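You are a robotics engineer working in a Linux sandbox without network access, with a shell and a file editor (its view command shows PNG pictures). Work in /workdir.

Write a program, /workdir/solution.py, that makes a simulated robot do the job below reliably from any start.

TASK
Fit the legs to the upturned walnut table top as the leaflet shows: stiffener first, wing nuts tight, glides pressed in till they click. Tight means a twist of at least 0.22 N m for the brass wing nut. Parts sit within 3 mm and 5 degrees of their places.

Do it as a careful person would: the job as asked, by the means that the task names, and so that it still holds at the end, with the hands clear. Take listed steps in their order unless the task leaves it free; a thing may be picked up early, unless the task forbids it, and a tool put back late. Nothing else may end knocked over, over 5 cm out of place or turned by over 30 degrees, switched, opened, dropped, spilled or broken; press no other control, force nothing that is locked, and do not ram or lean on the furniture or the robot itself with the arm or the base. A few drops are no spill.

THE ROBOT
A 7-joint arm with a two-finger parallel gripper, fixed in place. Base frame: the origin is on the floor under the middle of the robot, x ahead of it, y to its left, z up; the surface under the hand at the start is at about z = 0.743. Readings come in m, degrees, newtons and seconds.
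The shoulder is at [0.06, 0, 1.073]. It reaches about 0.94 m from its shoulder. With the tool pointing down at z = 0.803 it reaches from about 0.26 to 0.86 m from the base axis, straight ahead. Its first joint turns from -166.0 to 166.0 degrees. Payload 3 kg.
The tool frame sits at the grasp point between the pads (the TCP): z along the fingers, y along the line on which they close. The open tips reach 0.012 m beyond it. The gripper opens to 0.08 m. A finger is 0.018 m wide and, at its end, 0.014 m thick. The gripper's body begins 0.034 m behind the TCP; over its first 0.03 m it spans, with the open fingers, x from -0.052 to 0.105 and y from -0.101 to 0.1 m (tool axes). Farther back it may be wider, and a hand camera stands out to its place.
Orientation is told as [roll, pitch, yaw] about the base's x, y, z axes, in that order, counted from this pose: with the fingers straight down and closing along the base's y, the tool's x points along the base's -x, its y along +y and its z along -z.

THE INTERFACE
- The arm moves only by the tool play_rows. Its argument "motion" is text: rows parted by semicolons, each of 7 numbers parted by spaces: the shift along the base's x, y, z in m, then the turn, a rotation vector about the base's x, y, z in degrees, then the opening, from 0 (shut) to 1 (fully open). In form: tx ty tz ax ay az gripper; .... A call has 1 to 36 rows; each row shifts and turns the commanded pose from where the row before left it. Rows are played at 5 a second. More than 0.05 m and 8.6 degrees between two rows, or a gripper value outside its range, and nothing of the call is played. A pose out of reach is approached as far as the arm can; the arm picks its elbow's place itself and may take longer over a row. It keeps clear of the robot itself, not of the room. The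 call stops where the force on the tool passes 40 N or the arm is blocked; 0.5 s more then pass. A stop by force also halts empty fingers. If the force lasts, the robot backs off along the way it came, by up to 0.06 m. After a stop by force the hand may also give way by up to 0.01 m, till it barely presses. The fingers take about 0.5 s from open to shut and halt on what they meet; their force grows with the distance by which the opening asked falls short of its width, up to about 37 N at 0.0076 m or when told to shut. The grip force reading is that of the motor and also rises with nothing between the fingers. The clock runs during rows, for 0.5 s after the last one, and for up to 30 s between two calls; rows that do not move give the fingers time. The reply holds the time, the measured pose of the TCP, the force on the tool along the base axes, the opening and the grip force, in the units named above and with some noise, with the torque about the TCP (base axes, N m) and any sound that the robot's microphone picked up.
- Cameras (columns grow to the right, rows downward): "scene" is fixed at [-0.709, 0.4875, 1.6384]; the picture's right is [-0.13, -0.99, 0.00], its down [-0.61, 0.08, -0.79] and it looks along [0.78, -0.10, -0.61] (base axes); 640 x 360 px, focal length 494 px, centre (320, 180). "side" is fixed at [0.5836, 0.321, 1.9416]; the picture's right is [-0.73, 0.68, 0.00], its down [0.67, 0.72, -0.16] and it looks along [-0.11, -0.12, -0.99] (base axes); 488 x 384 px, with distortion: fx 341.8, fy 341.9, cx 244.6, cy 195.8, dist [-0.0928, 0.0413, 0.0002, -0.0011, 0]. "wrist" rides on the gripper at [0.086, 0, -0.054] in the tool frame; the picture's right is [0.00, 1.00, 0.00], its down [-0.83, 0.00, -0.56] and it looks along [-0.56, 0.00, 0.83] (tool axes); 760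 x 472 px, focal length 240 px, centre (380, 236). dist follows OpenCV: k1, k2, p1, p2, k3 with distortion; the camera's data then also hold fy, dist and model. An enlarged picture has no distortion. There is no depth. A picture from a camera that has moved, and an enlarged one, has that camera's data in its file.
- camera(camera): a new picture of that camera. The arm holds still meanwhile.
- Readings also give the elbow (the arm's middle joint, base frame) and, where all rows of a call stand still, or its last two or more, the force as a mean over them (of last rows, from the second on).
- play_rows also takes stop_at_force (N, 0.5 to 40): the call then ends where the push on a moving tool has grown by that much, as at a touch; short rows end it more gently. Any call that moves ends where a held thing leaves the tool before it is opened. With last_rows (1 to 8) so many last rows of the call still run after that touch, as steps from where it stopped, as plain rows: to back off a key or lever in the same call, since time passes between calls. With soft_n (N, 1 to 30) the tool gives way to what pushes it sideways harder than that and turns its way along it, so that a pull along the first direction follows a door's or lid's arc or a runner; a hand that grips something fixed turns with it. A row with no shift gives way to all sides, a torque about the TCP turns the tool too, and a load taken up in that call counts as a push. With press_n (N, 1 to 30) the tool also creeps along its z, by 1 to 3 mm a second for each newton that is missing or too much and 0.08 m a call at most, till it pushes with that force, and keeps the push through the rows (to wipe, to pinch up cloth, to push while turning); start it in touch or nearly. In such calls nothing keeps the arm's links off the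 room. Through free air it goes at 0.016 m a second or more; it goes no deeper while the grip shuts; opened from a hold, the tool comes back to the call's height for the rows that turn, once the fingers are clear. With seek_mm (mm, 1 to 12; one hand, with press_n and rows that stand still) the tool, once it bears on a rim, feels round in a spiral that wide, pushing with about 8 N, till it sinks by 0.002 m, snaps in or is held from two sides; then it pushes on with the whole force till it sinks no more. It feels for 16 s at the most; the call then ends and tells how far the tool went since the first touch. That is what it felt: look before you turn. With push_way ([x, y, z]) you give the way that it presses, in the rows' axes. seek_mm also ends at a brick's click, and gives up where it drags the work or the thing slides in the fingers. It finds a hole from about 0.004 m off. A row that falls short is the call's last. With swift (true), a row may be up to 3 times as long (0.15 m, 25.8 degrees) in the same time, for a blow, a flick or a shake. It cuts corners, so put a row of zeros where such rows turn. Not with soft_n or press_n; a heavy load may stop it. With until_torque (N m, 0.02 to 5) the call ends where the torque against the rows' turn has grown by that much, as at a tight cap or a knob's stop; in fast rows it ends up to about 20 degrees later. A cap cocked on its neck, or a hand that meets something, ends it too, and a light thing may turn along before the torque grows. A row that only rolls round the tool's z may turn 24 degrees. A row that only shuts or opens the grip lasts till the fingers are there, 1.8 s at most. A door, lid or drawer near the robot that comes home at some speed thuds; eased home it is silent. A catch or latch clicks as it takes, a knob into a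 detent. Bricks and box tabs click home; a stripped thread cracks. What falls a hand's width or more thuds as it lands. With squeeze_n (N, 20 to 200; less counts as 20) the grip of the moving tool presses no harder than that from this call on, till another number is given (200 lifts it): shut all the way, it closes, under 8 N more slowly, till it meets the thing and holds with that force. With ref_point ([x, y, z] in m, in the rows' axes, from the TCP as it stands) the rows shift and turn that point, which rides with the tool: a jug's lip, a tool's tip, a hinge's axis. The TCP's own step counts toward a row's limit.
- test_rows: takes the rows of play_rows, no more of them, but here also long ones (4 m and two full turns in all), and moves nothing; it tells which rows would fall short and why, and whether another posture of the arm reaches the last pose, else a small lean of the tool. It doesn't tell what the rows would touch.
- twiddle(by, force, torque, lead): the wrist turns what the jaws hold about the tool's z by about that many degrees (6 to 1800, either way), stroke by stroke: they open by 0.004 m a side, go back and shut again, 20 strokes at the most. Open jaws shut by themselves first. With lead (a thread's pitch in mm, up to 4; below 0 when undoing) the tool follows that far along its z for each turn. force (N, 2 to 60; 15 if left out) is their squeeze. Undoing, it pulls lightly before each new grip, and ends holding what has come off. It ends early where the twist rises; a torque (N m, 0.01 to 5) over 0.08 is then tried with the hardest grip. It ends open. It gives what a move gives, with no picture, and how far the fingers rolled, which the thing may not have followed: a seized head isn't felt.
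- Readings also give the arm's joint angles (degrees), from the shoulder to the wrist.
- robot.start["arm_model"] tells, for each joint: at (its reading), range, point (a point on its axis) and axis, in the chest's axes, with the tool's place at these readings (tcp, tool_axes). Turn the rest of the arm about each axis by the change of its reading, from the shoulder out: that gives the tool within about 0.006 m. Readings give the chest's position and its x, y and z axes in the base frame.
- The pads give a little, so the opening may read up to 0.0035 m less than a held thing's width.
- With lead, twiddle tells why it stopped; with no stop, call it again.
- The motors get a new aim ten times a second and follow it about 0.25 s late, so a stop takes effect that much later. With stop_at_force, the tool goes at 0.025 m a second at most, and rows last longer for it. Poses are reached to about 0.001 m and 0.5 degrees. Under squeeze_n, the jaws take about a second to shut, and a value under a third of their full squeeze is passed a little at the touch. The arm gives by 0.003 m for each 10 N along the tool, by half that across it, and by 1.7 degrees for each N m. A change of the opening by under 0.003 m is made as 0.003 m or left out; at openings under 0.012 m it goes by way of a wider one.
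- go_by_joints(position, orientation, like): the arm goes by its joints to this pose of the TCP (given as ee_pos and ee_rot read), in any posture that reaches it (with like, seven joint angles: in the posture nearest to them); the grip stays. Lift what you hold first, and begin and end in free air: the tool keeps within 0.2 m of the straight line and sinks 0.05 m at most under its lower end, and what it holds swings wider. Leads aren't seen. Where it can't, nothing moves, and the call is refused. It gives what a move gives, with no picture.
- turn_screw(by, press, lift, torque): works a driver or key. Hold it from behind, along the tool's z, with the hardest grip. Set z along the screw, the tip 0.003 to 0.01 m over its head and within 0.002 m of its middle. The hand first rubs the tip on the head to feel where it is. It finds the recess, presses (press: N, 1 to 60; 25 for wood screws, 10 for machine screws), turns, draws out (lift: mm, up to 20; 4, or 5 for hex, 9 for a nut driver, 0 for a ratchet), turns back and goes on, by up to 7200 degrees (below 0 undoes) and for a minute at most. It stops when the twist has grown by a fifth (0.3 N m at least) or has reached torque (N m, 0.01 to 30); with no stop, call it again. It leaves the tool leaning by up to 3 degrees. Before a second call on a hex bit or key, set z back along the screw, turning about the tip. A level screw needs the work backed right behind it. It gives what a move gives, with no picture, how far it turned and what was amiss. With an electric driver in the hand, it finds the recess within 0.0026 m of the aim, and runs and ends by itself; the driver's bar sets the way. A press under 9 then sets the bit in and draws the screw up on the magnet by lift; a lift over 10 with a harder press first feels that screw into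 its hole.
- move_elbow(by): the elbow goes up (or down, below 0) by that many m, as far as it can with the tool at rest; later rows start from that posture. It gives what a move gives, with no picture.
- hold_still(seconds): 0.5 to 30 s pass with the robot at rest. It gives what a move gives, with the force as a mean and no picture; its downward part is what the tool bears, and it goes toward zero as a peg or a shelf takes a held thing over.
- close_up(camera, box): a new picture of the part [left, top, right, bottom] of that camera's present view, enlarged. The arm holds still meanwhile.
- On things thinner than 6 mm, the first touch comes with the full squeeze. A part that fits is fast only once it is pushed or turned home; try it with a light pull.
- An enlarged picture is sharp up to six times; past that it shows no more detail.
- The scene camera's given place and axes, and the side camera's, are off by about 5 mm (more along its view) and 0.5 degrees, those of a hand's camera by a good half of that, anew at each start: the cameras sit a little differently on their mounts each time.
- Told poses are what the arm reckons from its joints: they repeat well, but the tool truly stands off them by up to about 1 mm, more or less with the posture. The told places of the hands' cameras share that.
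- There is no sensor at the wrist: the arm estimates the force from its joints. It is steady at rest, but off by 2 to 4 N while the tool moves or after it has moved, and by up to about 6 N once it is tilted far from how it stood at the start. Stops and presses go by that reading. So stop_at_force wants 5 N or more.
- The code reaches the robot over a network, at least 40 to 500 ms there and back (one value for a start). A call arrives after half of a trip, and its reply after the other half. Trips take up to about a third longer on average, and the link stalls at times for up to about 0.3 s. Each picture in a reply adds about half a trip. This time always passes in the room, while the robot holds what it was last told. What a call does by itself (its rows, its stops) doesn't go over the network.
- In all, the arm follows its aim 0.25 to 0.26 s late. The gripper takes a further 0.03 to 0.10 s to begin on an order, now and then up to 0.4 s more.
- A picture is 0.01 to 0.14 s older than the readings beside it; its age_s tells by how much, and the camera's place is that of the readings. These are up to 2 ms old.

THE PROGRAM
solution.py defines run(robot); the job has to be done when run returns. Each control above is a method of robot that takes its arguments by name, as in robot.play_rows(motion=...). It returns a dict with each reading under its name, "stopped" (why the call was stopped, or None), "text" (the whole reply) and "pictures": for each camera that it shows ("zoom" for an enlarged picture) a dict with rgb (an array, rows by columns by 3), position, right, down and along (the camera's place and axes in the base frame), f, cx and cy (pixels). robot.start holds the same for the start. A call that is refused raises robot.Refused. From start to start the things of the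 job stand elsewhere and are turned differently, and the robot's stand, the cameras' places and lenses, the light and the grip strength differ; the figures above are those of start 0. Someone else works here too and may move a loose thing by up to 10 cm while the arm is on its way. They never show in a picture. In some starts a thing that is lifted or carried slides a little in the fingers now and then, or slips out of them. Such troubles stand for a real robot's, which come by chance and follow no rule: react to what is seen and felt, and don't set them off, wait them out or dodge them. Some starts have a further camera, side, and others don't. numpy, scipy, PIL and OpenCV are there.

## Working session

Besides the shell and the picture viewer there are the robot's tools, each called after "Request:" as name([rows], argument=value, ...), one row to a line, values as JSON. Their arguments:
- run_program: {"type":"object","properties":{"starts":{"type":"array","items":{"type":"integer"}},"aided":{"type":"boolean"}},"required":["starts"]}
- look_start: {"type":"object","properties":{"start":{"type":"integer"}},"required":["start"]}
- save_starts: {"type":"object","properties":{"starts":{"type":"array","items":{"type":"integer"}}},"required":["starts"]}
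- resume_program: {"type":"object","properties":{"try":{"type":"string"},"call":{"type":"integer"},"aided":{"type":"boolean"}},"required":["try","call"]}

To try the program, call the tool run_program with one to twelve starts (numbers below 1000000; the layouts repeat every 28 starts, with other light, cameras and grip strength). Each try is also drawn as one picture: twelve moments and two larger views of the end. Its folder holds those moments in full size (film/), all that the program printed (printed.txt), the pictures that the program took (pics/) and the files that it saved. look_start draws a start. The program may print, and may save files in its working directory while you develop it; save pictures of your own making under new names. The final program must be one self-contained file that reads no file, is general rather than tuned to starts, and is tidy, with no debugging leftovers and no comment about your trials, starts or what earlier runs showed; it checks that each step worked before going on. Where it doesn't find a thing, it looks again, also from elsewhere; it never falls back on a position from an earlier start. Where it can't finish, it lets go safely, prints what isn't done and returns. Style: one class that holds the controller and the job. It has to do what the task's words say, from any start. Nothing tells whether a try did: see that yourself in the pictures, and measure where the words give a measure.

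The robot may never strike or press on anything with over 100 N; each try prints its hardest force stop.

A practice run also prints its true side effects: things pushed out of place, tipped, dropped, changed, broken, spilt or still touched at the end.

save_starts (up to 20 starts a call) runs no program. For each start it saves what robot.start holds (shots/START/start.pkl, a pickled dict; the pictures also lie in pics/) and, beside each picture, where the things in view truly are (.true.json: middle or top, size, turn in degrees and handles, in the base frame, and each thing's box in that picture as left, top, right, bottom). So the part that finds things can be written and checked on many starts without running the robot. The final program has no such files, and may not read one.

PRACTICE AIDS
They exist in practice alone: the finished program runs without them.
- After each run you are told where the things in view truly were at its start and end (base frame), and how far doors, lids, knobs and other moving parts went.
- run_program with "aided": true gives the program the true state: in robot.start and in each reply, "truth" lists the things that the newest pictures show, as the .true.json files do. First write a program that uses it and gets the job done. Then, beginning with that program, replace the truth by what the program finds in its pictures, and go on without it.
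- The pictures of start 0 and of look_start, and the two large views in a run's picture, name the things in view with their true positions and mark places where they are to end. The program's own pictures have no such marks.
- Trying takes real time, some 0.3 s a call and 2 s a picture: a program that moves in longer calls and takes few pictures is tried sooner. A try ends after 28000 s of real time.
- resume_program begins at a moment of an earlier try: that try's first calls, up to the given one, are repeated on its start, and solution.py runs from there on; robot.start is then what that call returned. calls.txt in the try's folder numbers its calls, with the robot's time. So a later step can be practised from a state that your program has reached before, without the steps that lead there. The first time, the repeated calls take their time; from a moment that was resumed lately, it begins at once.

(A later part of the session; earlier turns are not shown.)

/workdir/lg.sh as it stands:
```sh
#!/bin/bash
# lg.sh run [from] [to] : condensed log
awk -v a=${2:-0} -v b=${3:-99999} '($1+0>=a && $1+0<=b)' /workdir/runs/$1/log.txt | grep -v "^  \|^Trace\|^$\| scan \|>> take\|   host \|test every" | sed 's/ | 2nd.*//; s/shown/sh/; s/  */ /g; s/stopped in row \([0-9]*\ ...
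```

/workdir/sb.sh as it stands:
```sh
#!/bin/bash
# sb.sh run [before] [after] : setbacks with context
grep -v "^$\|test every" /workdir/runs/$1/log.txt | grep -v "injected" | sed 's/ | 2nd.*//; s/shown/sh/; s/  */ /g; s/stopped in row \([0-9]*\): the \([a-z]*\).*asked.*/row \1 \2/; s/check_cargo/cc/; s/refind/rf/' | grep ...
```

```bash
cd /workdir; cat src/plan.py
```

```text
# ---------------------------------------------------------------- room for the hand
# A chart holds the height of the highest thing over each cell of the bench, once for each margin,
# and the poses of the hand that have not worked out.

TIP, OPEN = 0.0129, 0.08
SHOULDER = np.array([0.06, 0.0, 1.073])
UPPER_ARM, FOREARM, LONGEST, SHORTEST, MOST_TWIST = 0.3266, 0.3928, 0.713, 0.235, 156
CELL, CHART_CORNER, CHART_SIZE = 0.002, np.array([-0.5, -1.1]), (850, 1100)
BARE, CLOSE, NEAR, ROOMY = 0.0, 0.002, 0.006, 0.016
LEANS = (0, *(side * lean for lean in (10, 20, 27, 34, 41, 45, 49) for side in (1, -1)))

SKINS = {kind: skin_of([solid.corners for solid in model.solids], CELL) for kind, model in SHAPES.items()}
CAMERA_BOX = corners_of((-0.014,) * 3, (0.014,) * 3) @ turn(Y, -34).T + (0.092, 0, -0.062)
BODY_SKIN = skin_of([np.vstack([corners_of((-0.022, -0.102, -0.05), (0.022, 0.102, -0.034)),
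                                corners_of((-0.032, -0.104, -0.16), (0.032, 0.104, -0.08))]),
                     corners_of((-0.053, -0.017, -0.08), (-0.02, 0.017, -0.035)),
                     np.vstack([CAMERA_BOX, corners_of((0.02, -0.014, -0.125), (0.03, 0.014, -0.095))]),
                     drum(0.046, -0.2, -0.103, count=12).solids[0].corners], 0.01)
FINGER_SKIN = skin_of([corners_of((-0.009, 0, -0.008), (0.009, 0.0145, TIP)), finger_solids(0.0)[3]], 0.004)
BOWL = np.array([turn(Z, yaw) @ turn(Y, pitch) @ X for yaw in range(0, 360, 20) for pitch in range(0, 91, 20)])


def cells_of(points):
    return tuple(np.clip(((points[:, :2] - CHART_CORNER) / CELL).astype(int), 0, np.array(CHART_SIZE) - 1).T)


def chart_of(clouds, floor, shunned):
    heights = np.full(CHART_SIZE, floor, np.float32)
    for points in clouds:
        np.maximum.at(heights, cells_of(points), points[:, 2].astype(np.float32))
    sizes = {margin: 2 * round(margin / CELL) + 1 for margin in (BARE, CLOSE, NEAR, ROOMY)}
    return Record(heights={margin: cv2.dilate(heights, cv2.getStructuringElement(cv2.MORPH_ELLIPSE, (size, size)))
                           for margin, size in sizes.items()}, shunned=shunned)


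def depth_in(chart, points, margin):
    """How far the points would have to rise to be clear."""
    return float((chart.heights[margin][cells_of(points)] - points[:, 2]).max())


def finger_skin(width):
    return np.vstack([(FINGER_SKIN + (0, width / 2, 0)) * (1, side, 1) for side in (-1, 1)])


def wrist_of(hand):
    """The two ends of the short link behind the hand."""
    front = hand[:3, 3] - 0.2104 * hand[:3, 2]
    back = SHOULDER - front
    return front, front + 0.088 * unit(back - (back @ hand[:3, 2]) * hand[:3, 2])


def forearm_of(hand):
    """The way from the wrist along the forearm, with the elbow at its highest; also the way to the shoulder."""
    line = SHOULDER - wrist_of(hand)[1]
    stretch, back = np.linalg.norm(line), unit(line)
    bend = np.degrees(np.arccos(min(1.0, (FOREARM ** 2 + stretch ** 2 - UPPER_ARM ** 2) / (2 * FOREARM * stretch))))
    return turn(unit(np.cross(back, Z)), bend + 12) @ back, back


def arm_skin(hand):
    """The underside of the wrist and of the forearm, which bulges to its left, wherever the elbow may swing."""
    (front, wrist), (steepest, back), shares = wrist_of(hand), forearm_of(hand), np.linspace(-1, 1, 5)
    forearms = Rotation.from_rotvec(np.outer(35 * shares, back), degrees=True).apply(steepest)
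    across = np.cross(hand[:3, 2], wrist - front)
    swing = np.arctan(forearms[-1] @ across / (forearms[-1] @ (wrist - front)))
    links = Rotation.from_rotvec(np.outer(swing * shares, hand[:3, 2])).apply(wrist - front)
    lefts = unit(np.cross(hand[:3, 2], links))
    centres = [front + links + aside * lefts + along * forearms
               for aside, along in ((0, 0), (0.04, 0), (0.08, 0), (0.065, 0.08), (0.03, 0.16), (0, 0.24))]
    return (np.vstack([front, front + links / 2, *centres])[:, None] + 0.055 * BOWL).reshape(-1, 3)


def body_depth(chart, hand, margin):
    return depth_in(chart, np.vstack([apply(hand, BODY_SKIN), arm_skin(hand)]), margin) + margin / 2


def lifted_clear(chart, hand, skin):
    """The pose, raised as far as the hand and these points on it need to be well clear of everything."""
    return shifted(hand, Z * max(0.0, body_depth(chart, hand, ROOMY) + 0.006,
                                 depth_in(chart, apply(hand, skin), ROOMY) + 0.012))


def hand_at(position, yaw, tilt=(0, 0, 0)):
    return pose(position, turn(tilt, 1.0) @ turn(Z, yaw) @ FINGERS_DOWN)


def stance_of(hand):
    """The hand's pose as position, tilt and yaw, the yaw counted the way that the last joint can turn."""
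    tilt, middle = aligning(-Z, hand[:3, 2]), heading(hand[:3, 3] - SHOULDER) + 45
    yaw = heading(-(tilt.T @ hand[:3, 0]))
    return np.r_[hand[:3, 3], turn_vector(tilt), middle + wrap(yaw - middle)]


def clear_of_shoulder(hand):
    """The pose, moved outward if the arm can't fold up that far."""
    front = wrist_of(hand)[0] - SHOULDER
    lack = SHORTEST + 0.07 - np.linalg.norm(front[:2])
    return shifted(hand, max(0.0, lack) * unit(front * (1, 1, 0)))


def side_on(place):
    """A pose of the hand from which a bar lies right across the wrist camera's picture."""
    way = (place[:3, 3] - SHOULDER) * (1, 1, 0)
    spot = SHOULDER + unit(way) * np.clip(np.linalg.norm(way), 0.38, 0.72)
    return hand_at((*spot[:2], BENCH + 0.17), heading(way) + wrap(heading(place[:3, 1]) - heading(way), 180))


def way_between(start, end, step=0.04, angle=8.0):
    first, last = stance_of(start), stance_of(end)
    change = last - first
    count = max(np.linalg.norm(change[:3]) / step, (np.linalg.norm(change[3:6]) + abs(change[6])) / angle, 1)
    stances = np.linspace(first, last, int(np.ceil(count - 1e-6)) + 1)[1:]
    return [hand_at(stance[:3], stance[6], stance[3:6]) for stance in stances]


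def alike(first, second):
    """Whether two poses of the hand differ by little more than their height."""
    change = change_between(first, second)
    return np.linalg.norm(change[:2]) < 0.015 and np.linalg.norm(change[3:]) < 13


def strain_of(chart, hand):
    """How awkward a pose of the hand is; infinite where it is out of reach or has no room."""
    stretch, lean = np.linalg.norm(wrist_of(hand)[1] - SHOULDER), angle_between(hand[:3, 2], -Z)
    if not SHORTEST < stretch < LONGEST or lean > 56:
        return np.inf
    twist = abs(stance_of(hand)[6] - heading(hand[:3, 3] - SHOULDER) - 45)
    forearm, back = forearm_of(hand)
    flex = angle_between(back, -hand[:3, 2]) - angle_between(back, forearm)
    if twist > MOST_TWIST or flex < -22 or body_depth(chart, hand, NEAR) > 0:
        return np.inf
    return (200 * max(0.0, stretch - 0.695) + 30 * max(0.0, 0.28 - stretch) + (twist / 130) ** 4 + lean / 20
            + max(0.0, 19 - flex) / 15 + 1.5 * (body_depth(chart, hand, ROOMY) > 0)
            + 4 * sum(alike(hand, other) for other in chart.shunned))


# ---------------------------------------------------------------- grips

def pinch(point, closing, width, wanted, needed, cost=0.0, gap=0.014, squared=None, play=0.0):
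    """A way to take a part: the point and the closing direction in its axes, its width there, how far the pads should
    and must reach below that point, how much wider they open, which of its axes they turn to lie between them and,
    where they meet a thin edge, by how much they may stand off it to either side."""
    return Record(point=np.array(point), closing=closing, width=width, wanted=wanted, needed=needed, cost=cost, gap=gap,
                  turn=np.eye(3) if squared is None else aligning(squared, closing), play=play)


def pinches_of(kind, place):
    up = place[2, :3]
    across = unit(np.cross(Z, up)) if abs(up[2]) < 0.997 else X
    if kind == "stiffener":
        return [pinch((x, 0, 0.007), Y, 0.014, 0.0008, -0.001, 60 * abs(x)) for x in np.linspace(-0.08, 0.08, 9)]
    if kind == "frame":
        return [pinch((0, side * 0.1237, 0.095), turn(X, -9.8 * side) @ Y, 0.022, 0.014, 0.012, gap=0.024)
                for side in (-1, 1)]
    if kind == "nut" and abs(up[2]) < 0.75:
        return [pinch((0, 0, 0.007), unit(Z - up[2] * up), 0.0145, 0.005, 0.001, 2, gap=0.018, squared=Z),
                *[pinch((0, 0, 0.013), X, 0.038, 0.012, 0.004)] * bool(abs(up[0]) < 0.14)]
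    if kind == "nut":
        return [pinch((0, 0, 0.013), X, 0.039, 0.009 if up[2] > 0 else 0.006, 0.0015, 2, play=0.0075),
                *(pinch((0, 0, 0.005), toward(90 + yaw), 0.016, 0.0035, 0.0, abs(yaw) / 15) for yaw in range(-18, 19, 9))]
    closings = [turn(Z, yaw) @ across for yaw in range(0, 180, 15)]
    if kind == "washer":
        return [pinch(CENTRES[kind], closing, 0.024, 0.006, -0.0012, play=0.0075) for closing in closings]
    if abs(up[2]) < 0.97:
        return [pinch((0, 0, 0.018), across, 0.026, 0.005, 0.002)]
    return [pinch((0, 0, 0.0155), closing, 0.026, 0.004, 0.002) for closing in closings]


def finger_room(others, way, hand, point, reach):
    """The best way to fit the fingers in round a point: opened less, moved aside or raised; None if there is none."""
    best, sideways = None, unit(np.cross(hand[:3, 1], Z))
    asides = way.play * np.array([0, -0.4, 0.4, -0.7, 0.7, -1, 1]) if way.play else [0]
    for margin, gap, aside in product((CLOSE, BARE), (way.gap, 0.007), asides):
        cost = 1.5 * (gap < way.gap) + 3 * (margin < CLOSE) + 200 * abs(aside)
        if best and cost >= best.cost:
            continue
        start = shifted(hand, aside * sideways)
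        fingers = apply(start, np.vstack([finger_skin(way.width + gap), finger_skin(way.width - 0.002)]))
        lift = max(0.0, depth_in(others, fingers, margin) + 0.001)
        x, _, z = apply(inverse(start), point - lift * Z)
        cover = min(TIP - z, 0.009 - abs(x)) if way.play else reach - lift
        lack = max(0.0, 0.003 - cover) if way.play else 0.0
        cost += (1.5 * (depth_in(others, fingers, NEAR) > lift) + 300 * lift
                 + lack * (1500 + 60 * angle_between(hand[:3, 2], -Z)))
        if cover >= way.needed and cost < (best.cost if best else np.inf):
            best = Record(hand=shifted(start, lift * Z), pinch=way, opening=way.width + gap, cost=cost,
                          deeper=(lift + 0.002) * (min(lift, lack) > 0.001))
    return best


def grips_on(thing, chart, others):
    """All poses in which the hand can take a thing, given the charts with and without that thing."""
    found = []
    for way in pinches_of(thing.kind, thing.place):
        point, closing = apply(thing.place, way.point), thing.place[:3, :3] @ way.closing
        if abs(closing[2]) > 0.38:
            continue
        roll = aligning(closing * (1, 1, 0), closing)
        for side, lean in product((-90, 90), LEANS):
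            rotation = roll @ turn(Z, heading(closing) + side) @ turn(Y, lean) @ FINGERS_DOWN
            tips = (corners_of((-0.009, 0, TIP - 0.0038), (0.009, 0, TIP - 0.0038)) @ rotation[2]).min()
            reach = way.wanted + 0.003 * abs(np.sin(np.radians(lean)))
            hand = pose(point - rotation @ (0, 0, 0.0038) - roll[:, 2] * (reach + tips), rotation)
            grip = finger_room(others, way, hand, point, reach)
            if grip:
                grip.cost += way.cost + strain_of(chart, grip.hand)
                grip.part = thing.place @ pose(way.point, way.turn) @ pose(-way.point)
                found.append(grip)
    return sorted((grip for grip in found if np.isfinite(grip.cost)), key=lambda grip: grip.cost)


# For each kind: the turn after which its seat repeats, the height over the seat at which it enters, the least
# and the most height at which it may be let go, and the height at which it then comes to rest.
ENTRIES = {
    "stiffener": Record(period=180, entry=0.014, least=0.004, most=0.012, rest=0.0),
    "frame": Record(period=180, entry=0.020, least=0.0003, most=0.002, rest=0.0),
    "washer": Record(period=15, entry=0.016, least=0.003, most=0.011, rest=0.0),
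    "nut": Record(period=15, entry=0.014, least=0.0078, most=0.009, rest=0.0079),
    "glide": Record(period=15, entry=0.010, least=0.002, most=0.006, rest=0.0015),
}

# The tilts through which a part that lies wrong can be righted step by step.
RIGHTING = {"nut": (20, 32, 40, 115), "glide": (48, 90, 98, 104)}


def misfit(kind, place, seat):
    """How far a part stands off its seat at the most, sideways and upward."""
    yaw = heading(seat[:3, :3].T @ place[:3, 0])
    ideal = seat @ level((0, 0, 0), yaw if kind in SMALL else yaw - wrap(yaw, 180))
    offsets = apply(place, CORNERS[kind]) - apply(ideal, CORNERS[kind])
    return np.linalg.norm(offsets[:, :2], axis=1).max(), offsets[:, 2].max()


def poses_in(kind, seat):
    """How a part may lie that has gone into its seat, all the way or not."""
    if kind == "stiffener":
        return [seat, *(seat @ pose((side * 0.005, 0, 0.007), turn(Y, -side * 2.7)) for side in (-1, 1))]
    return [seat @ level((0, 0, height), yaw) for height in np.arange(0, ENTRIES[kind].entry + 0.002, 0.002)
            for yaw in range(0, 180, 10 if kind == "nut" else 180)]


def drops_into(kind, seat):
    """The ways to let a held part go into its seat, as a function of how it is held."""
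    way = ENTRIES[kind]
    drops = [Record(place=seat @ level((0, 0, 0), yaw), least=way.least, most=way.most, cost=0.0)
             for yaw in range(0, 360, way.period)]
    return lambda held: drops


def drops_onto(thing, top, others):
    """The ways to set a held part down on the top: as nearly upright as may be, or else as it lies now.
    At the top's ends the hand has room to lean far, so parts that lie wrong are also righted there."""
    tilt, lying = tilt_of(thing.place), top[:3, :3].T @ thing.place[:3, :3]
    spots = [np.array([x, y, 0.0]) for x in (0, -0.065, 0.065) for y in (0.04, -0.04, 0.105, -0.105)]
    spots = [spot for spot in spots if depth_in(others, apply(top, spot + BOWL * (0.025, 0.025, 0)), ROOMY) < 0]
    spots = spots[:4] if thing.kind in SMALL else spots
    ends = [np.array([x, 0, 0]) for x in (-0.183, 0.183)]

    def drops(held):
        attitudes, closing = [(np.eye(3), 0.0)], heading(held[1, :3])
        attitudes += [(turn(X, side * less) @ turn(Z, -closing), less / 12)
                      for less in RIGHTING.get(thing.kind, ()) if less < tilt - 25 for side in (-1, 1)]
        if thing.kind == "nut" and abs(held[1, 2]) > 0.9:
            attitudes = [(turn(X, 90) @ turn(Z, yaw), 30.0) for yaw in (18, -18, 162, -162)]
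        elif tilt > 20 and thing.place[2, 3] < top[2, 3] - 0.005:
            attitudes.append((lying, 22.0))
        for rotation, cost in [*attitudes, (FINGERS_DOWN @ held[:3, :3], 40.0)]:
            if (rotation @ held[2, :3])[2] > -0.55:
                continue
            for spot, yaw in product(spots + ends * (thing.kind == "nut" and 0 < cost < 4), range(0, 360, 30)):
                place = resting(thing.kind, turn(Z, yaw) @ rotation, spot, 0.0)
                skin = apply(place, SKINS[thing.kind][::7])
                on_top, in_groove = (np.all(np.abs(skin[:, :2]) < half, axis=1) for half in ((0.197, 0.142), (0.16, 0.014)))
                if on_top.all() and not in_groove.any() and depth_in(others, apply(top, skin), NEAR) < 0.001:
                    crosswise = 4 * abs(place[0, 2]) * (cost > 5)
                    yield Record(place=top @ place, least=0.0005, most=0.014, cost=cost + crosswise + 10 * abs(spot).sum())
    return drops


def best_drop(chart, held, width, drops):
    """The least awkward of the drops, with the height at which the fingers have room to let go; or None."""
    fingers, best = finger_skin(width + 0.004), None
    for drop in drops:
        hand = drop.place @ inverse(held)
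        if hand[2, 2] > -0.55:
            continue
        height = max(drop.least, depth_in(chart, apply(hand, fingers), CLOSE) + 0.0017)
        if height <= drop.most:
            strain = drop.cost + strain_of(chart, shifted(hand, height * Z)) + 150 * (height - drop.least)
            if strain < (best.strain if best else np.inf):
                best = Record(**{**vars(drop), "height": height, "strain": strain})
    return best


def best_grip(thing, chart, others, drops, near, pull):
    """The least awkward grip with which a thing can be taken and brought to one of the drops; or None.
    Each degree by which it differs from the pose near counts against it with the weight pull."""
    grips = grips_on(thing, chart, others)
    for grip in grips:
        grip.cost += pull * (angle_between(grip.hand[:3, 2], near[:3, 2]) + abs(stance_of(grip.hand) - stance_of(near))[6])
    best = None
    for grip in sorted(grips, key=lambda grip: grip.cost):
        if best and grip.cost > best.cost - 0.3:
            break
        held = inverse(grip.hand) @ grip.part
        drop = best_drop(others, held, grip.pinch.width, drops(held))
        if drop and grip.cost + drop.strain < (best.cost if best else np.inf):
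            grip.cost += drop.strain
            best = grip
    return best


def hovering(chart, hand, height):
    """A pose so much higher; drawn back as well where a held part would hide what lies under it from the camera."""
    above = shifted(hand, height * Z)
    back = shifted(above, -0.03 * hand[:3, 2] * (1, 1, 0))
    return back if hand[2, 0] > 0 and np.isfinite(strain_of(chart, back)) else above


def best_sweep(thing, chart, others, shifts):
    """How the narrowed fingers push a part by one of these shifts, best to where it can be taken; or None."""
    skin, best = apply(thing.place, SKINS[thing.kind][::5]), None
    middle, path = skin.mean(axis=0), np.linspace(0, 1, 9)[:, None, None]
    for shift in shifts:
        if depth_in(others, np.vstack(middle + (skin - middle) * (0.4, 0.4, 1) + path * shift), BARE) > 0.0015:
            continue
        grips = grips_on(Record(kind=thing.kind, place=shifted(thing.place, shift)), others, others)
        ahead, length = unit(shift), np.linalg.norm(shift)
        toil = grips[0].cost + 60 * length if grips else 40 - 60 * length
        for yaw, lean, aside in product(range(0, 360, 30), LEANS[:9], (0, -0.005, 0.005, -0.01, 0.01)):
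            if best and toil + 500 * abs(aside) > best.cost:
                continue
            rotation = turn(Z, heading(ahead) + yaw) @ turn(Y, lean) @ FINGERS_DOWN
            fingers = finger_skin(0.012) @ rotation.T
            tips = fingers[fingers[:, 2] < fingers[:, 2].min() + 0.012]
            spot = (middle - tips.mean(axis=0)) * (1, 1, 0) + (skin[:, 2].min() + 0.002 - tips[:, 2].min()) * Z
            spot += aside * np.cross(Z, ahead) - (((tips + spot) @ ahead).max() - (skin @ ahead).min() + 0.006) * ahead
            start, end, fingers = pose(spot, rotation), pose(spot + 1.15 * shift, rotation), fingers + spot
            if depth_in(chart, fingers, BARE) < 0 and depth_in(others, np.vstack(fingers + 1.15 * path * shift), BARE) < 0:
                cost = toil + 500 * abs(aside) + max(strain_of(chart, start), strain_of(others, end))
                if cost < (best.cost if best else np.inf):
                    best = Record(opening=0.012, start=start, end=end, cost=cost)
    return best


def best_tipping(thing, others):
    """How the fingers press down both wings of a nut that lies on its side with one wing raised, so that it comes
    to rest on them and can be taken by their tips; None for any other thing, or if there is no room."""
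    up, axis = thing.place[2, :3], unit(thing.place[:3, 2] * (1, 1, 0) + 1e-9)
    if thing.kind != "nut" or abs(up[2]) > 0.2 or abs(up[0]) < 0.14:
        return None
    spot = apply(thing.place, (0, 0, 0.0275))
    spot[2] = apply(thing.place, SKINS["nut"])[:, 2].min() + TIP + 0.005
    end = min((hand_at(spot, heading(axis) + yaw) for yaw in (0, 180)), key=lambda hand: strain_of(others, hand))
    if strain_of(others, end) > 7 or depth_in(others, apply(end, finger_skin(0.024)), CLOSE) > 0:
        return None
    return Record(opening=0.024, start=shifted(end, 0.014 * Z - 0.004 * axis), end=end)


def best_press(chart, point):
    """The least awkward pose in which the shut fingers touch a point from above."""
    hands = []
    for yaw, lean in product(range(0, 360, 20), LEANS[:7]):
        rotation = turn(Z, yaw) @ turn(Y, lean) @ FINGERS_DOWN
        hands.append(pose(point - rotation @ (-0.007 * np.sign(lean), 0, TIP), rotation))
    return min(hands, key=lambda hand: strain_of(chart, hand))


# ---------------------------------------------------------------- strokes on a wing nut
# A lane is a run of yaws through which the hand, at some lean, can turn between the frame's legs.

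def best_orbit(chart, nut):
    """Poses in which one finger of the open hand circles clockwise round a nut's hub, each with the bearing
    at which that finger then stands from the nut; the hand keeps its attitude. Empty if there is no room."""
    best, least = [], np.inf
    for yaw, lean, side in product(range(0, 360, 10), (0, -8, 8), (-1, 1)):
        rotation, bearings = turn(Z, yaw) @ turn(Y, lean) @ FINGERS_DOWN, range(345, 0, -30)
        middle = nut + 0.015 * Z - rotation @ (0, side * (OPEN / 2 + 0.0072), TIP - 0.005)
        hands = [pose(middle + turn(Z, yaw) @ (0.011 * ray + np.sign(ray) * (0.009, 0.0072, 0)), rotation)
                 for ray in map(toward, bearings)]
        strain = max(strain_of(chart, hand) for hand in hands[1::3])
        if strain < least and all(np.isfinite(strain_of(chart, hand))
                                  and depth_in(chart, apply(hand, finger_skin(OPEN)), CLOSE) < 0 for hand in hands):
            best, least = [Record(hand=hand, bearing=yaw + bearing) for hand, bearing in zip(hands, bearings)], strain
    return best


def turning_hand(nut, yaw, lean):
    return pose(nut + (TIP + 0.004) * Z, turn(Z, yaw) @ turn(Y, lean) @ FINGERS_DOWN)


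def open_to(chart, hand):
    return np.isfinite(strain_of(chart, hand)) and not any(alike(hand, other) for other in chart.shunned)


def lanes_at(chart, nut):
    lanes = []
    yaws = heading(nut - SHOULDER) + 45 + np.arange(-MOST_TWIST, MOST_TWIST + 1, 3)
    for lean in (0, -12, 12, -22, 22, -32, 32):
        for free, run in groupby(yaws, lambda yaw: open_to(chart, turning_hand(nut, yaw, lean))):
            run = list(run)
            if free and len(run) > 4:
                lanes.append(Record(lean=lean, first=run[-1], last=run[1]))
    return lanes


def best_stroke(lanes, wings):
    """The lane and the yaw at which to shut the fingers, so as to turn wings at this yaw farthest clockwise.

    Shut within about 25 degrees of the wings' line, the pads take the hub and drive the wings once they lag
    by 28; up to 55 degrees they wedge the wings on; beyond that they take them by their tips."""
    best = None
    for lane in lanes:
        for yaw in np.arange(lane.last, lane.first + 1, 3):
            lag = (wings - yaw + 15) % 180 - 15
            gain = yaw - lane.last + (lag - 28) * (lag < 55)
            merit = (min(gain, 50) - 15 * (lag > 26) - 6 * max(0, lag - 64) - 12 * max(0, 15 - gain)
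                     - abs(lane.lean) / 2)
            if not best or merit > best[0]:
                best = merit, lane, yaw
    return best[1:]
```

```bash
cd /workdir; cat devjob.py; cat /tmp/inj.py; cat /tmp/full.py; cat /tmp/res.py
```

```text
import pickle,time,os,json,traceback
np.set_printoptions(precision=2,suppress=True,linewidth=200)
LOG=open('log.txt','w')
def log(*a): print(*a,file=LOG,flush=True)
MM=np.array([1e3,1e3,1e3,1,1,1])
class Counted:
    def __init__(s,robot): s.r=robot; s.n=0; s.start=robot.start; s.Refused=robot.Refused; s.seen=set()
    def __getattr__(s,k):
        def f(**a):
            s.n+=1
            try: r=getattr(s.r,k)(**a)
            except s.Refused as e: log(s.n,'REFUSED',k,e); raise
            if k=='test_rows':
                key=''.join(c for c in r['text'] if not c.isdigit())[:60]
                if key not in s.seen or 'short' in key: s.seen.add(key); log(s.n,'test',r['text'][:400])
            return r
        return f
def show(v,items,tag):
    im=np.ascontiguousarray((255*(v.rgb/255.)**0.7).astype(np.uint8))
    for kind,place in items:
        place=inverse(v.camera)@place; model=SHAPES[kind]
        s,n=drawn(model,place,v); m=in_sight(model,place,v)
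        for p,q in zip(s[m],n[m]):
            t=q[::-1]*(1,-1)*2; cv2.line(im,tuple(((p-t)*16).astype(int)),tuple(((p+t)*16).astype(int)),(0,255,0),1,cv2.LINE_AA,4)
    cv2.putText(im,'%d %s'%(ME.robot.n,tag),(5,20),0,0.7,(255,255,0),2)
    os.makedirs('dbg',exist_ok=True); cv2.imwrite('dbg/%04d_%s.jpg'%(ME.robot.n,tag),im[...,::-1])
_fits_of=fits_of
def fits_of(views,kind,guesses,*a,**k):
    F=_fits_of(views,kind,guesses,*a,**k)
    if ME.ctx=='line_up' and F and len(guesses)==1:
        log(ME.robot.n,'  host',kind,(change_between(guesses[0],F[0].place)*MM),'sup %.2f'%F[0].support)
        for i,v in enumerate(views): show(v,[(kind,F[0].place)],'host%d'%i)
    if ME.ctx=='read_nut' and F:
        b=max(F,key=lambda f:f.support); ME.nutfit=b
        if b.support<0.6: show(views[0],[(kind,b.place)],'readnut')
    return F
_misfit=misfit
def misfit(kind,place,seat):
    r=_misfit(kind,place,seat)
    if ME.ctx in('insert','press'): log(ME.robot.n,'  misfit %.1f up %.1f'%(r[0]*1e3,r[1]*1e3))
    return r
def traced(name,quiet=False):
    def f(self,*a,**k):
        old=self.ctx; self.ctx=name
        if not quiet: log(self.robot.n,'>>',name,*[x.kind for x in a if hasattr(x,'kind')],'t=%.0f'%(time.time()-self.t0))
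        try: return getattr(TableFitter,name)(self,*a,**k)
        except Setback as e:
            if not hasattr(e,'told'): e.told=1; log(self.robot.n,'SETBACK in',name,e)
            raise
        finally: self.ctx=old
    return f
class Dev(TableFitter):
    verbose=False; ctx=''; limit=99; setbacks=0
    def __init__(self,robot):
        global ME; ME=self; self.t0=time.time()
        super().__init__(Counted(robot))
    def rel(self,place):
        p=inverse(self.top)@place if self.things else place
        return '%s yaw %.0f tilt %.1f'%((p[:3,3]*1e3).round(1),heading(p[:3,0]),tilt_of(p))
    def say(self,tag=''):
        r=self.reading
        log(self.robot.n,tag,'pos',np.array(r['ee_pos'])*1e3,'F',np.array(r.get('mean force',r['force'])),'Tz',r['torque'][2],'w',r['gripper_width'],(r['stopped'] or '')[:90],r.get('heard') or '')
    def play(self,way,**k):
        try: s=super().play(way,**k)
        except Setback: self.say('LOST'); raise
        with open('joints.pkl','ab') as f: pickle.dump((self.robot.n,self.hand,self.reading['joint angles'],self.reading['elbow'],s),f)
        if s or self.verbose or self.reading.get('heard'): self.say('STOP' if s else '')
        return s
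    def lower(self,target,*a):
        r=super().lower(target,*a)
        if abs(r)>0.001: log(self.robot.n,'  lower off',change_between(target,self.hand)*MM,'F',np.array(self.reading['force']))
        return r
    def best_of(self,view,fits):
        b=super().best_of(view,fits)
        if fits:
            def ov(f): return colour_match(view,f.kind,f.place,self.walnut) if self.walnut is not None else Record(shown=0,overlap=0)
            C=sorted(fits,key=lambda f:(-f.merit,-f.support)); f=C[0]; c=ov(f)
            o=[g for g in C if g.kind!=f.kind or abs(tilt_of(g.place)-tilt_of(f.place))>15 or np.linalg.norm(g.place[:3,3]-f.place[:3,3])>0.003][:1]
            where=self.rel(f.place) if self.ctx!='check_cargo' else 'slip %s'%(change_between(self.held,inverse(self.hand)@f.place)*MM)
            log(self.robot.n,'  ',self.ctx,f.kind,'OK' if b else 'NO',where,'sup %.2f shown %.2f ovl %.2f'%(f.support,c.shown,c.overlap),*['| 2nd %s %.2f %.2f tilt %.0f'%(g.kind,g.support,ov(g).overlap,tilt_of(g.place)) for g in o])
            show(view,[(f.kind,f.place)],self.ctx+'_'+f.kind+('_ok' if b else '_no'))
        else: log(self.robot.n,'  ',self.ctx,'no fits'); show(view,[],self.ctx+'_none')
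        return b
    def wrist_view(self,p):
        v=super().wrist_view(p)
        with open('views.pkl','ab') as f: pickle.dump(dict(n=self.robot.n,hand=v.hand,camera=v.camera,width=self.width,things=self.things,held=self.held),f)
        return v
    def grip(self,o):
        super().grip(o)
        if o==0 and self.ctx=='take': self.say('  shut')
    def forget(self,thing): log(self.robot.n,'forget',thing.kind,self.rel(thing.place)); super().forget(thing)
    def calibrate(self):
        s=super().calibrate(); log('calib',change_between(np.eye(4),inverse(MOUNT)@self.mount)*MM,bool(s),self.top[:3,3]*1e3); return s
    def take(self,thing,goal,g):
        log(self.robot.n,'MOVE',thing.kind,self.rel(thing.place),'seat' if goal else 'STAGE','lean %.0f cost %.1f w %.3f'%(angle_between(g.hand[:3,2],-Z),g.cost,g.pinch.width),g.pinch.point)
        return traced('take')(self,thing,goal,g)
    def push(self,thing,way):
        log(self.robot.n,'PUSH',thing.kind,self.rel(thing.place),'open',way.opening,'by',self.top[:3,:3].T@(way.end-way.start)[:3,3]*1e3)
        return traced('push')(self,thing,way)
    def advance(self,seat):
        self.save('c%04d'%self.robot.n)
        try: super().advance(seat)
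        except Setback as e:
            if not hasattr(e,'told'): log(self.robot.n,'SETBACK',e)
            raise
    def stroke(self,nut):
        self.tw=[]; w=heading(nut.place[:3,0]); l,y=best_stroke(lanes_at(self.chart(nut),nut.place[:3,3]),w)
        r=super().stroke(nut); log(self.robot.n,'  stroke lean',l.lean,'lag %.0f room %.0f'%((w-y+15)%180-15,y-l.last),'T',np.array(self.tw),'w',self.ww); return r
    def shift_top(self,place):
        log(self.robot.n,'TOP shifted',change_between(self.top,place)*MM); super().shift_top(place)
    def unwind(self):
        j=self.reading['joint angles']; super().unwind()
        if j is not self.reading['joint angles']: log(self.robot.n,'unwind',np.array(j),np.array(self.reading['joint angles']))
    tw=[]; ww=0
    def twist(self):
        t=super().twist(); self.tw=self.tw+[t]; self.ww=self.width; return t
    def recover(self):
        self.setbacks+=1
        if self.setbacks>self.limit: raise SystemError('too many setbacks')
        traced('recover')(self)
    def save(self,name):
        os.makedirs('st',exist_ok=True)
        pickle.dump({k:v for k,v in self.__dict__.items() if k not in('robot','reading','t0','limit','setbacks','get_bearings','nutfit','rng','prev')}|{'n':self.robot.n},open('st/'+name+'.pkl','wb'))
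    def load(self,path):
        self.__dict__.update(pickle.load(open(path,'rb'))); self.robot.n=self.n; self.ctx=''
        self.__dict__.setdefault('last_seen',{})
        for t in self.things: t.__dict__.setdefault('taken_from',None)
        if self.plane is None: self.plane=self.top @ pose((0, 0.08, 0.01 - TOP_HEIGHT))
for _n in ('insert','set_down','tighten','press','survey'): setattr(Dev,_n,traced(_n))
for _n in ('check_cargo','line_up','refind','scan','find_holder','find_leaflet','check_top','inspect'): setattr(Dev,_n,traced(_n,True))
def dev_run(robot,load=None,limit=8):
    c=Dev(robot); c.limit=limit
    if load: c.load(load); c.get_bearings=lambda: None
    try: c.work()
    except Exception: s=traceback.format_exc(); log(s); print(s[-200:])
    print('calls',c.robot.n,'setbacks',c.setbacks,'%.0fs'%(time.time()-c.t0)); log('END')
INJECT={'nut':1,'glide':1}
class Inj(Dev):
    carries=None
    def line_up(self,seat):
        if self.carries is None:
            self.rng=np.random.default_rng(int(abs(self.robot.start['ee_pos'][0]*1e5))); self.carries={k:sorted(self.rng.choice(COUNTS[k],n,replace=False)) for k,n in INJECT.items()}; self.count={k:0 for k in COUNTS}; self.prev=None
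        self.due=False
        if self.prev is not self.cargo:
            self.prev=self.cargo; self.due=self.count[seat.kind] in self.carries.get(seat.kind,()); self.count[seat.kind]+=1
        return Dev.line_up(self,seat)
    due=False
    def play(self,way,**k):
        if self.due and self.cargo and len(way)>8:
            self.due=False; n=int(self.rng.uniform(0.15,0.8)*len(way))
            Dev.play(self,way[:n]); log(self.robot.n,'INJECT',self.cargo.kind,self.rel(self.cargo.place))
            self.forget(self.cargo); self.cargo=None; self.grip(self.width+0.015)
            raise Setback('injected')
        return Dev.play(self,way,**k)
def run(robot):
    c=Inj(robot); c.limit=16
    try: c.work()
    except Exception: s=traceback.format_exc(); log(s); print(s[-200:])
    print('calls',c.robot.n,'setbacks',c.setbacks,'%.0fs'%(time.time()-c.t0)); log('END')
def run(robot):
    dev_run(robot,limit=5)
def run(robot):
    dev_run(robot,load='/workdir/runs/026_start3/st/c0295.pkl',limit=4)
```

```bash
cd /workdir; ./sb.sh 053_start6 7 1 | head -70
```

```text
217 misfit 2.1 up 21.4
223 cc frame OK slip [-0.14 -0.39 0.56 0.23 0.03 -0.02] sup 0.99 sh 0.74 ovl 0.67
223 host top [-0.59 -0.09 -0.04 -0. -0. -0.04] sup 0.83
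226 STOP pos [630.3 392.3 883.3] F [-1.4 -0.3 -3. ] Tz 0.05 w 0.0218 row 8 force
226 lower off [-0.02 0.25 18.43 -0.28 0.52 0.31] F [-1.4 -0.3 -3. ]
229 cc frame OK slip [ 0.1 0.32 -0.42 -0.21 -0.06 0.02] sup 1.03 sh 0.74 ovl 0.67
229 misfit 2.4 up 22.3
230 SETBACK in insert the part doesn't go into its seat
230 >> recover t=412
230 >> set_down t=412
235 cc frame OK slip [ 0.15 -2.35 2.13 1.14 -0.03 -0.05] sup 1.00 sh 0.75 ovl 0.90
242 rf frame NO [ 66.3 -41.9 23.6] yaw -91 tilt 10.1 sup 0.49 sh 0.99 ovl 0.81
242 forget frame [ 65. -39.9 23.5] yaw -90 tilt 10.3
242 SETBACK in set_down the part hasn't stayed where it was set down
242 >> recover t=436
--
255 rf frame OK [ 57.6 -39.5 12. ] yaw 90 tilt 5.1 sup 0.94 sh 0.80 ovl 0.91
262 shut pos [361. 431.9 865.6] F [-0.04 0.31 2.21] Tz 0.08 w 0.0218 
263 >> insert frame t=589
268 cc frame OK slip [21.71 -1.01 16.51 0.63 9.16 -0.5 ] sup 0.89 sh 0.77 ovl 0.81
273 cc frame OK slip [ 5.07 12.98 9.56 -5.1 0.49 1.56] sup 0.81 sh 0.79 ovl 0.76
278 cc frame OK slip [ 5.05 13.33 11.51 -5.24 1.92 0.62] sup 0.90 sh 0.93 ovl 0.77
283 cc frame NO slip [ 8.14 16.43 -5. -5.96 5.24 0.64] sup 0.50 sh 0.96 ovl 0.66
283 SETBACK in line_up the held part can't be made out
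283 >> recover t=669
283 >> set_down t=669
285 forget frame [144.6 -0.9 47.4] yaw -180 tilt 0.4
285 LOST pos [456.8 210.3 941.1] F [ 0. 0.6 -0.6] Tz 0.07 w 0.0 stopped in row 1: the held thing left the tool; the commanded pose is n
285 SETBACK in set_down the part has slipped out of the fingers
285 >> recover t=677
289 scan frame OK [178.3 13.9 32.9] yaw -17 tilt 112.3 sup 0.88 sh 0.46 ovl 0.74
292 check_top top OK [-2.7 -0.6 -0. ] yaw -0 tilt 0.0 sup 0.98 sh 0.96 ovl 0.74
292 >> survey t=790
295 unwind [ 16.4 -11.3 30.4 134.6 6.7 55.3 -2.3] [ 35.6 2.2 11.5 115.6 -0.7 62.3 0.4]
295 forget frame [178.3 13.9 32.9] yaw -17 tilt 112.3
295 SETBACK the hand can't get at the frame
295 >> recover t=807
299 scan frame OK [175. 12.1 23.4] yaw -2 tilt 111.8 sup 0.85 sh 1.00 ovl 0.88
302 check_top top OK [-2.3 -0.8 -0. ] yaw -0 tilt 0.0 sup 0.93 sh 0.95 ovl 0.74
302 >> survey t=952
302 MOVE nut [274. 201.5 -31.1] yaw 121 tilt 0.8 STAGE lean 10 cost 4.8 w 0.039 [0. 0. 0.01]
302 >> take nut t=964
308 rf nut NO [277.9 203.1 -10.8] yaw -158 tilt 180.0 sup 0.00 sh 1.00 ovl 0.00
308 forget nut [274. 201.5 -31.1] yaw 121 tilt 0.8
308 SETBACK in take a part is no longer where it was
308 >> recover t=980
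312 scan nut OK [198.9 216.3 -30.9] yaw 117 tilt 0.3 sup 0.89 sh 1.00 ovl 0.96
315 check_top top OK [-2.5 -0.6 -0. ] yaw -0 tilt 0.0 sup 0.99 sh 0.95 ovl 0.74
315 >> survey t=998
315 PUSH nut [198.9 216.3 -30.9] yaw 117 tilt 0.3 open 0.012 by [46. 0. 0.]
315 >> push nut t=1020
321 forget nut [198.9 216.3 -30.9] yaw 117 tilt 0.3
321 SETBACK in push a nut had to be pushed
321 >> recover t=1049
325 scan nut OK [236.2 215.8 -31.2] yaw 112 tilt 0.4 sup 0.90 sh 1.00 ovl 0.92
328 check_top top OK [-2.5 -0.9 -0. ] yaw -0 tilt 0.0 sup 0.98 sh 0.95 ovl 0.74
328 >> survey t=1065
328 forget frame [175. 12.1 23.4] yaw -2 tilt 111.8
328 SETBACK the hand can't get at the frame
328 >> recover t=1075
332 scan frame OK [175.2 12.4 23.1] yaw -2 tilt 111.9 sup 0.83 sh 0.94 ovl 0.84
335 check_top top OK [-2.5 -0.5 -0. ] yaw -0 tilt 0.0 sup 0.97 sh 0.95 ovl 0.73
335 >> survey t=1188
335 forget frame [175.2 12.4 23.1] yaw -2 tilt 111.9
335 SETBACK the hand can't get at the frame
335 >> recover t=1204
339 scan frame OK [175.4 12.4 23.1] yaw -2 tilt 111.8 sup 0.85 sh 0.94 ovl 0.84
342 check_top top OK [-2.5 -0.4 -0. ] yaw -0 tilt 0.0 sup 0.99 sh 0.95 ovl 0.74
342 >> survey t=1327
342 forget frame [175.4 12.4 23.1] yaw -2 tilt 111.8
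```

```bash
cd /workdir; W=150 ./lg.sh 053_start6 125 232 | head -70; grep -n "host" runs/053_start6/log.txt | head -12 | cut -c1-120; ls runs/053_start6/dbg | sed -n 40,110p | tr '\n' ' '
```

```text
125 STOP pos [423.5 599.4 883.5] F [-0.3 0. -3.7] Tz 0.14 w 0.0218 row 8 force
125 lower off [-0.48 0.23 19.13 -0.25 -0.12 0.24] F [-0.3 0. -3.7]
128 cc frame OK slip [ 0.06 0.29 -0.29 -0.14 -0.15 -0. ] sup 1.00 sh 0.73 ovl 0.70
128 misfit 1.2 up 20.5
134 cc frame OK slip [-0.14 -0.19 0.23 0.11 -0.1 -0.04] sup 0.97 sh 0.74 ovl 0.72
136 STOP pos [424.6 599.6 883.5] F [-1.1 0.7 -3.8] Tz 0.11 w 0.0218 row 7 force
136 lower off [ 0.04 0.33 19.12 -0.3 0.01 0.13] F [-1.1 0.7 -3.8]
139 cc frame OK slip [ 0.12 0.01 -0.05 -0.03 0.08 0.04] sup 1.01 sh 0.74 ovl 0.71
139 misfit 1.6 up 20.6
145 cc frame OK slip [-0.09 -0.06 0.19 0.05 0.16 0.02] sup 1.01 sh 0.73 ovl 0.71
150 cc frame OK slip [-0.09 -0.17 0.02 0.03 0.04 0.02] sup 1.01 sh 0.67 ovl 0.69
150 misfit 1.5 up 1.2
154 rf frame OK [-145.7 -0.7 0.3] yaw 0 tilt 0.0 sup 0.96 sh 0.91 ovl 0.71
154 misfit 1.5 up 0.3
154 MOVE frame [268. 0.3 -30.9] yaw -1 tilt 0.0 seat lean 10 cost 2.6 w 0.022 [0. 0.12 0.1 ]
160 rf frame OK [267.4 1. -30.7] yaw -1 tilt 0.1 sup 0.96 sh 0.84 ovl 0.68
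169 shut pos [718.6 306. 834.1] F [-1.14 0.52 0.31] Tz 0.16 w 0.0218 
170 >> insert frame t=300
175 cc frame OK slip [ 0.27 -1.87 1.46 1. -0.08 -0.05] sup 1.00 sh 0.74 ovl 0.67
177 STOP pos [630.2 394.2 883. ] F [-1.4 -0.1 -4.9] Tz 0.02 w 0.0218 row 9 force
177 lower off [ 0.02 0.97 18.24 -0.43 0.25 0.35] F [-1.4 -0.1 -4.9]
180 cc frame OK slip [ 0.13 0.75 -0.85 -0.37 -0.06 0.03] sup 1.02 sh 0.74 ovl 0.68
180 misfit 1.6 up 22.6
186 cc frame OK slip [-0.14 -0.3 0.35 0.17 0.01 -0.02] sup 1.00 sh 0.74 ovl 0.67
186 TOP shifted [ 2.12 -0.72 0. 0. 0. 0. ]
189 STOP pos [631.4 393.2 883.7] F [-0.4 -0.1 -3.6] Tz 0.09 w 0.0218 row 7 force
189 lower off [ 0.1 0.24 19.19 -0.18 0.22 -0.17] F [-0.4 -0.1 -3.6]
192 cc frame OK slip [ 0.08 -0.1 0.07 0.05 -0.05 0.04] sup 1.01 sh 0.74 ovl 0.66
192 misfit 0.9 up 20.6
198 cc frame OK slip [-0.09 -0.19 0.29 0.1 0.06 -0.05] sup 0.99 sh 0.74 ovl 0.67
200 STOP pos [632.1 392.3 883.9] F [-0.1 0.1 -4. ] Tz -0.01 w 0.0218 row 8 force
200 lower off [ 0.05 0.13 19.12 0.21 -0.03 0.25] F [-0.1 0.1 -4. ]
203 cc frame OK slip [ 0.13 0.87 -0.88 -0.46 0.03 0.02] sup 1.02 sh 0.74 ovl 0.67
203 misfit 2.2 up 20.8
209 cc frame OK slip [-0.15 -0.41 0.57 0.23 -0.03 -0.02] sup 1.00 sh 0.74 ovl 0.67
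214 STOP pos [630.5 392.5 883.6] F [-1.5 -0.5 -3.3] Tz -0.03 w 0.0218 row 8 force
214 lower off [-0.12 -0.63 18.72 -0.03 0.34 -0.16] F [-1.5 -0.5 -3.3]
217 cc frame OK slip [ 0.02 0.45 -0.49 -0.24 -0.07 0.03] sup 1.02 sh 0.74 ovl 0.66
217 misfit 2.1 up 21.4
223 cc frame OK slip [-0.14 -0.39 0.56 0.23 0.03 -0.02] sup 0.99 sh 0.74 ovl 0.67
226 STOP pos [630.3 392.3 883.3] F [-1.4 -0.3 -3. ] Tz 0.05 w 0.0218 row 8 force
226 lower off [-0.02 0.25 18.43 -0.28 0.52 0.31] F [-1.4 -0.3 -3. ]
229 cc frame OK slip [ 0.1 0.32 -0.42 -0.21 -0.06 0.02] sup 1.03 sh 0.74 ovl 0.67
229 misfit 2.4 up 22.3
230 SETBACK in insert the part doesn't go into its seat
230 >> recover t=412
230 >> set_down t=412
33:74   host top [ 0.85 -1.16  0.01  0.   -0.    0.03] sup 0.84
46:108   host top [-0.13 -0.82 -0.01  0.    0.    0.02] sup 0.64
52:122   host top [ 0.1  -0.38 -0.01  0.   -0.   -0.01] sup 0.77
58:134   host top [-0.06 -0.54  0.01 -0.    0.    0.  ] sup 0.82
64:145   host top [ 0.26 -0.23 -0.03 -0.   -0.   -0.01] sup 0.79
75:175   host top [ 0.92 -0.36 -0.02 -0.   -0.   -0.04] sup 0.79
81:186   host top [ 2.12 -0.72 -0.12  0.   -0.   -0.05] sup 0.86
88:198   host top [-0.29 -0.74  0.06 -0.   -0.   -0.06] sup 0.90
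94:209   host top [-0.25 -0.71  0.04  0.   -0.   -0.04] sup 0.92
100:223   host top [-0.59 -0.09 -0.04 -0.   -0.   -0.04] sup 0.83
0134_host0.jpg 0134_host1.jpg 0134_host2.jpg 0139_check_cargo_frame_ok.jpg 0145_check_cargo_frame_ok.jpg 0145_host0.jpg 0145_host1.jpg 0145_host2.jpg 0150_check_cargo_frame_ok.jpg 0154_refind_frame_ok.jpg 0160_refind_frame_ok.jpg 0175_check_cargo_frame_ok.jpg 0175_host0.jpg 0175_host1.jpg 0175_host2.jpg 0180_check_cargo_frame_ok.jpg 0186_check_cargo_frame_ok.jpg 0186_host0.jpg 0186_host1.jpg 0186_host2.jpg 0192_check_cargo_frame_ok.jpg 0198_check_cargo_frame_ok.jpg 0198_host0.jpg 0198_host1.jpg 0198_host2.jpg 0203_check_cargo_frame_ok.jpg 0209_check_cargo_frame_ok.jpg 0209_host0.jpg 0209_host1.jpg 0209_host2.jpg 0217_check_cargo_frame_ok.jpg 0223_check_cargo_frame_ok.jpg 0223_host0.jpg 0223_host1.jpg 0223_host2.jpg 0229_check_cargo_frame_ok.jpg 0235_check_cargo_frame_ok.jpg 0242_refind_frame_no.jpg 0246_scan_frame_ok.jpg 0249_check_top_top_ok.jpg 0255_refind_frame_ok.jpg 0268_check_cargo_frame_ok.jpg 0273_check_cargo_frame_ok.jpg 0278_check_cargo_frame_ok.jpg 0283_check_cargo_frame_no.jpg 0289_scan_frame_ok.jpg 0292_check_top_top_ok.jpg 0299_scan_frame_ok.jpg 0302_check_top_top_ok.jpg 0308_refind_nut_no.jpg 0312_scan_nut_ok.jpg 0315_check_top_top_ok.jpg 0325_scan_nut_ok.jpg 0328_check_top_top_ok.jpg 0332_scan_frame_ok.jpg 0335_check_top_top_ok.jpg 0339_scan_frame_ok.jpg 0342_check_top_top_ok.jpg 0346_scan_frame_ok.jpg 0349_check_top_top_ok.jpg 0353_scan_frame_ok.jpg 0356_check_top_top_ok.jpg 0360_scan_frame_ok.jpg 0363_check_top_top_ok.jpg 0367_scan_frame_ok.jpg 0370_check_top_top_ok.jpg 0374_scan_frame_ok.jpg 0377_check_top_top_ok.jpg 0381_scan_frame_ok.jpg 0384_check_top_top_ok.jpg 0388_scan_frame_ok.jpg 
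```

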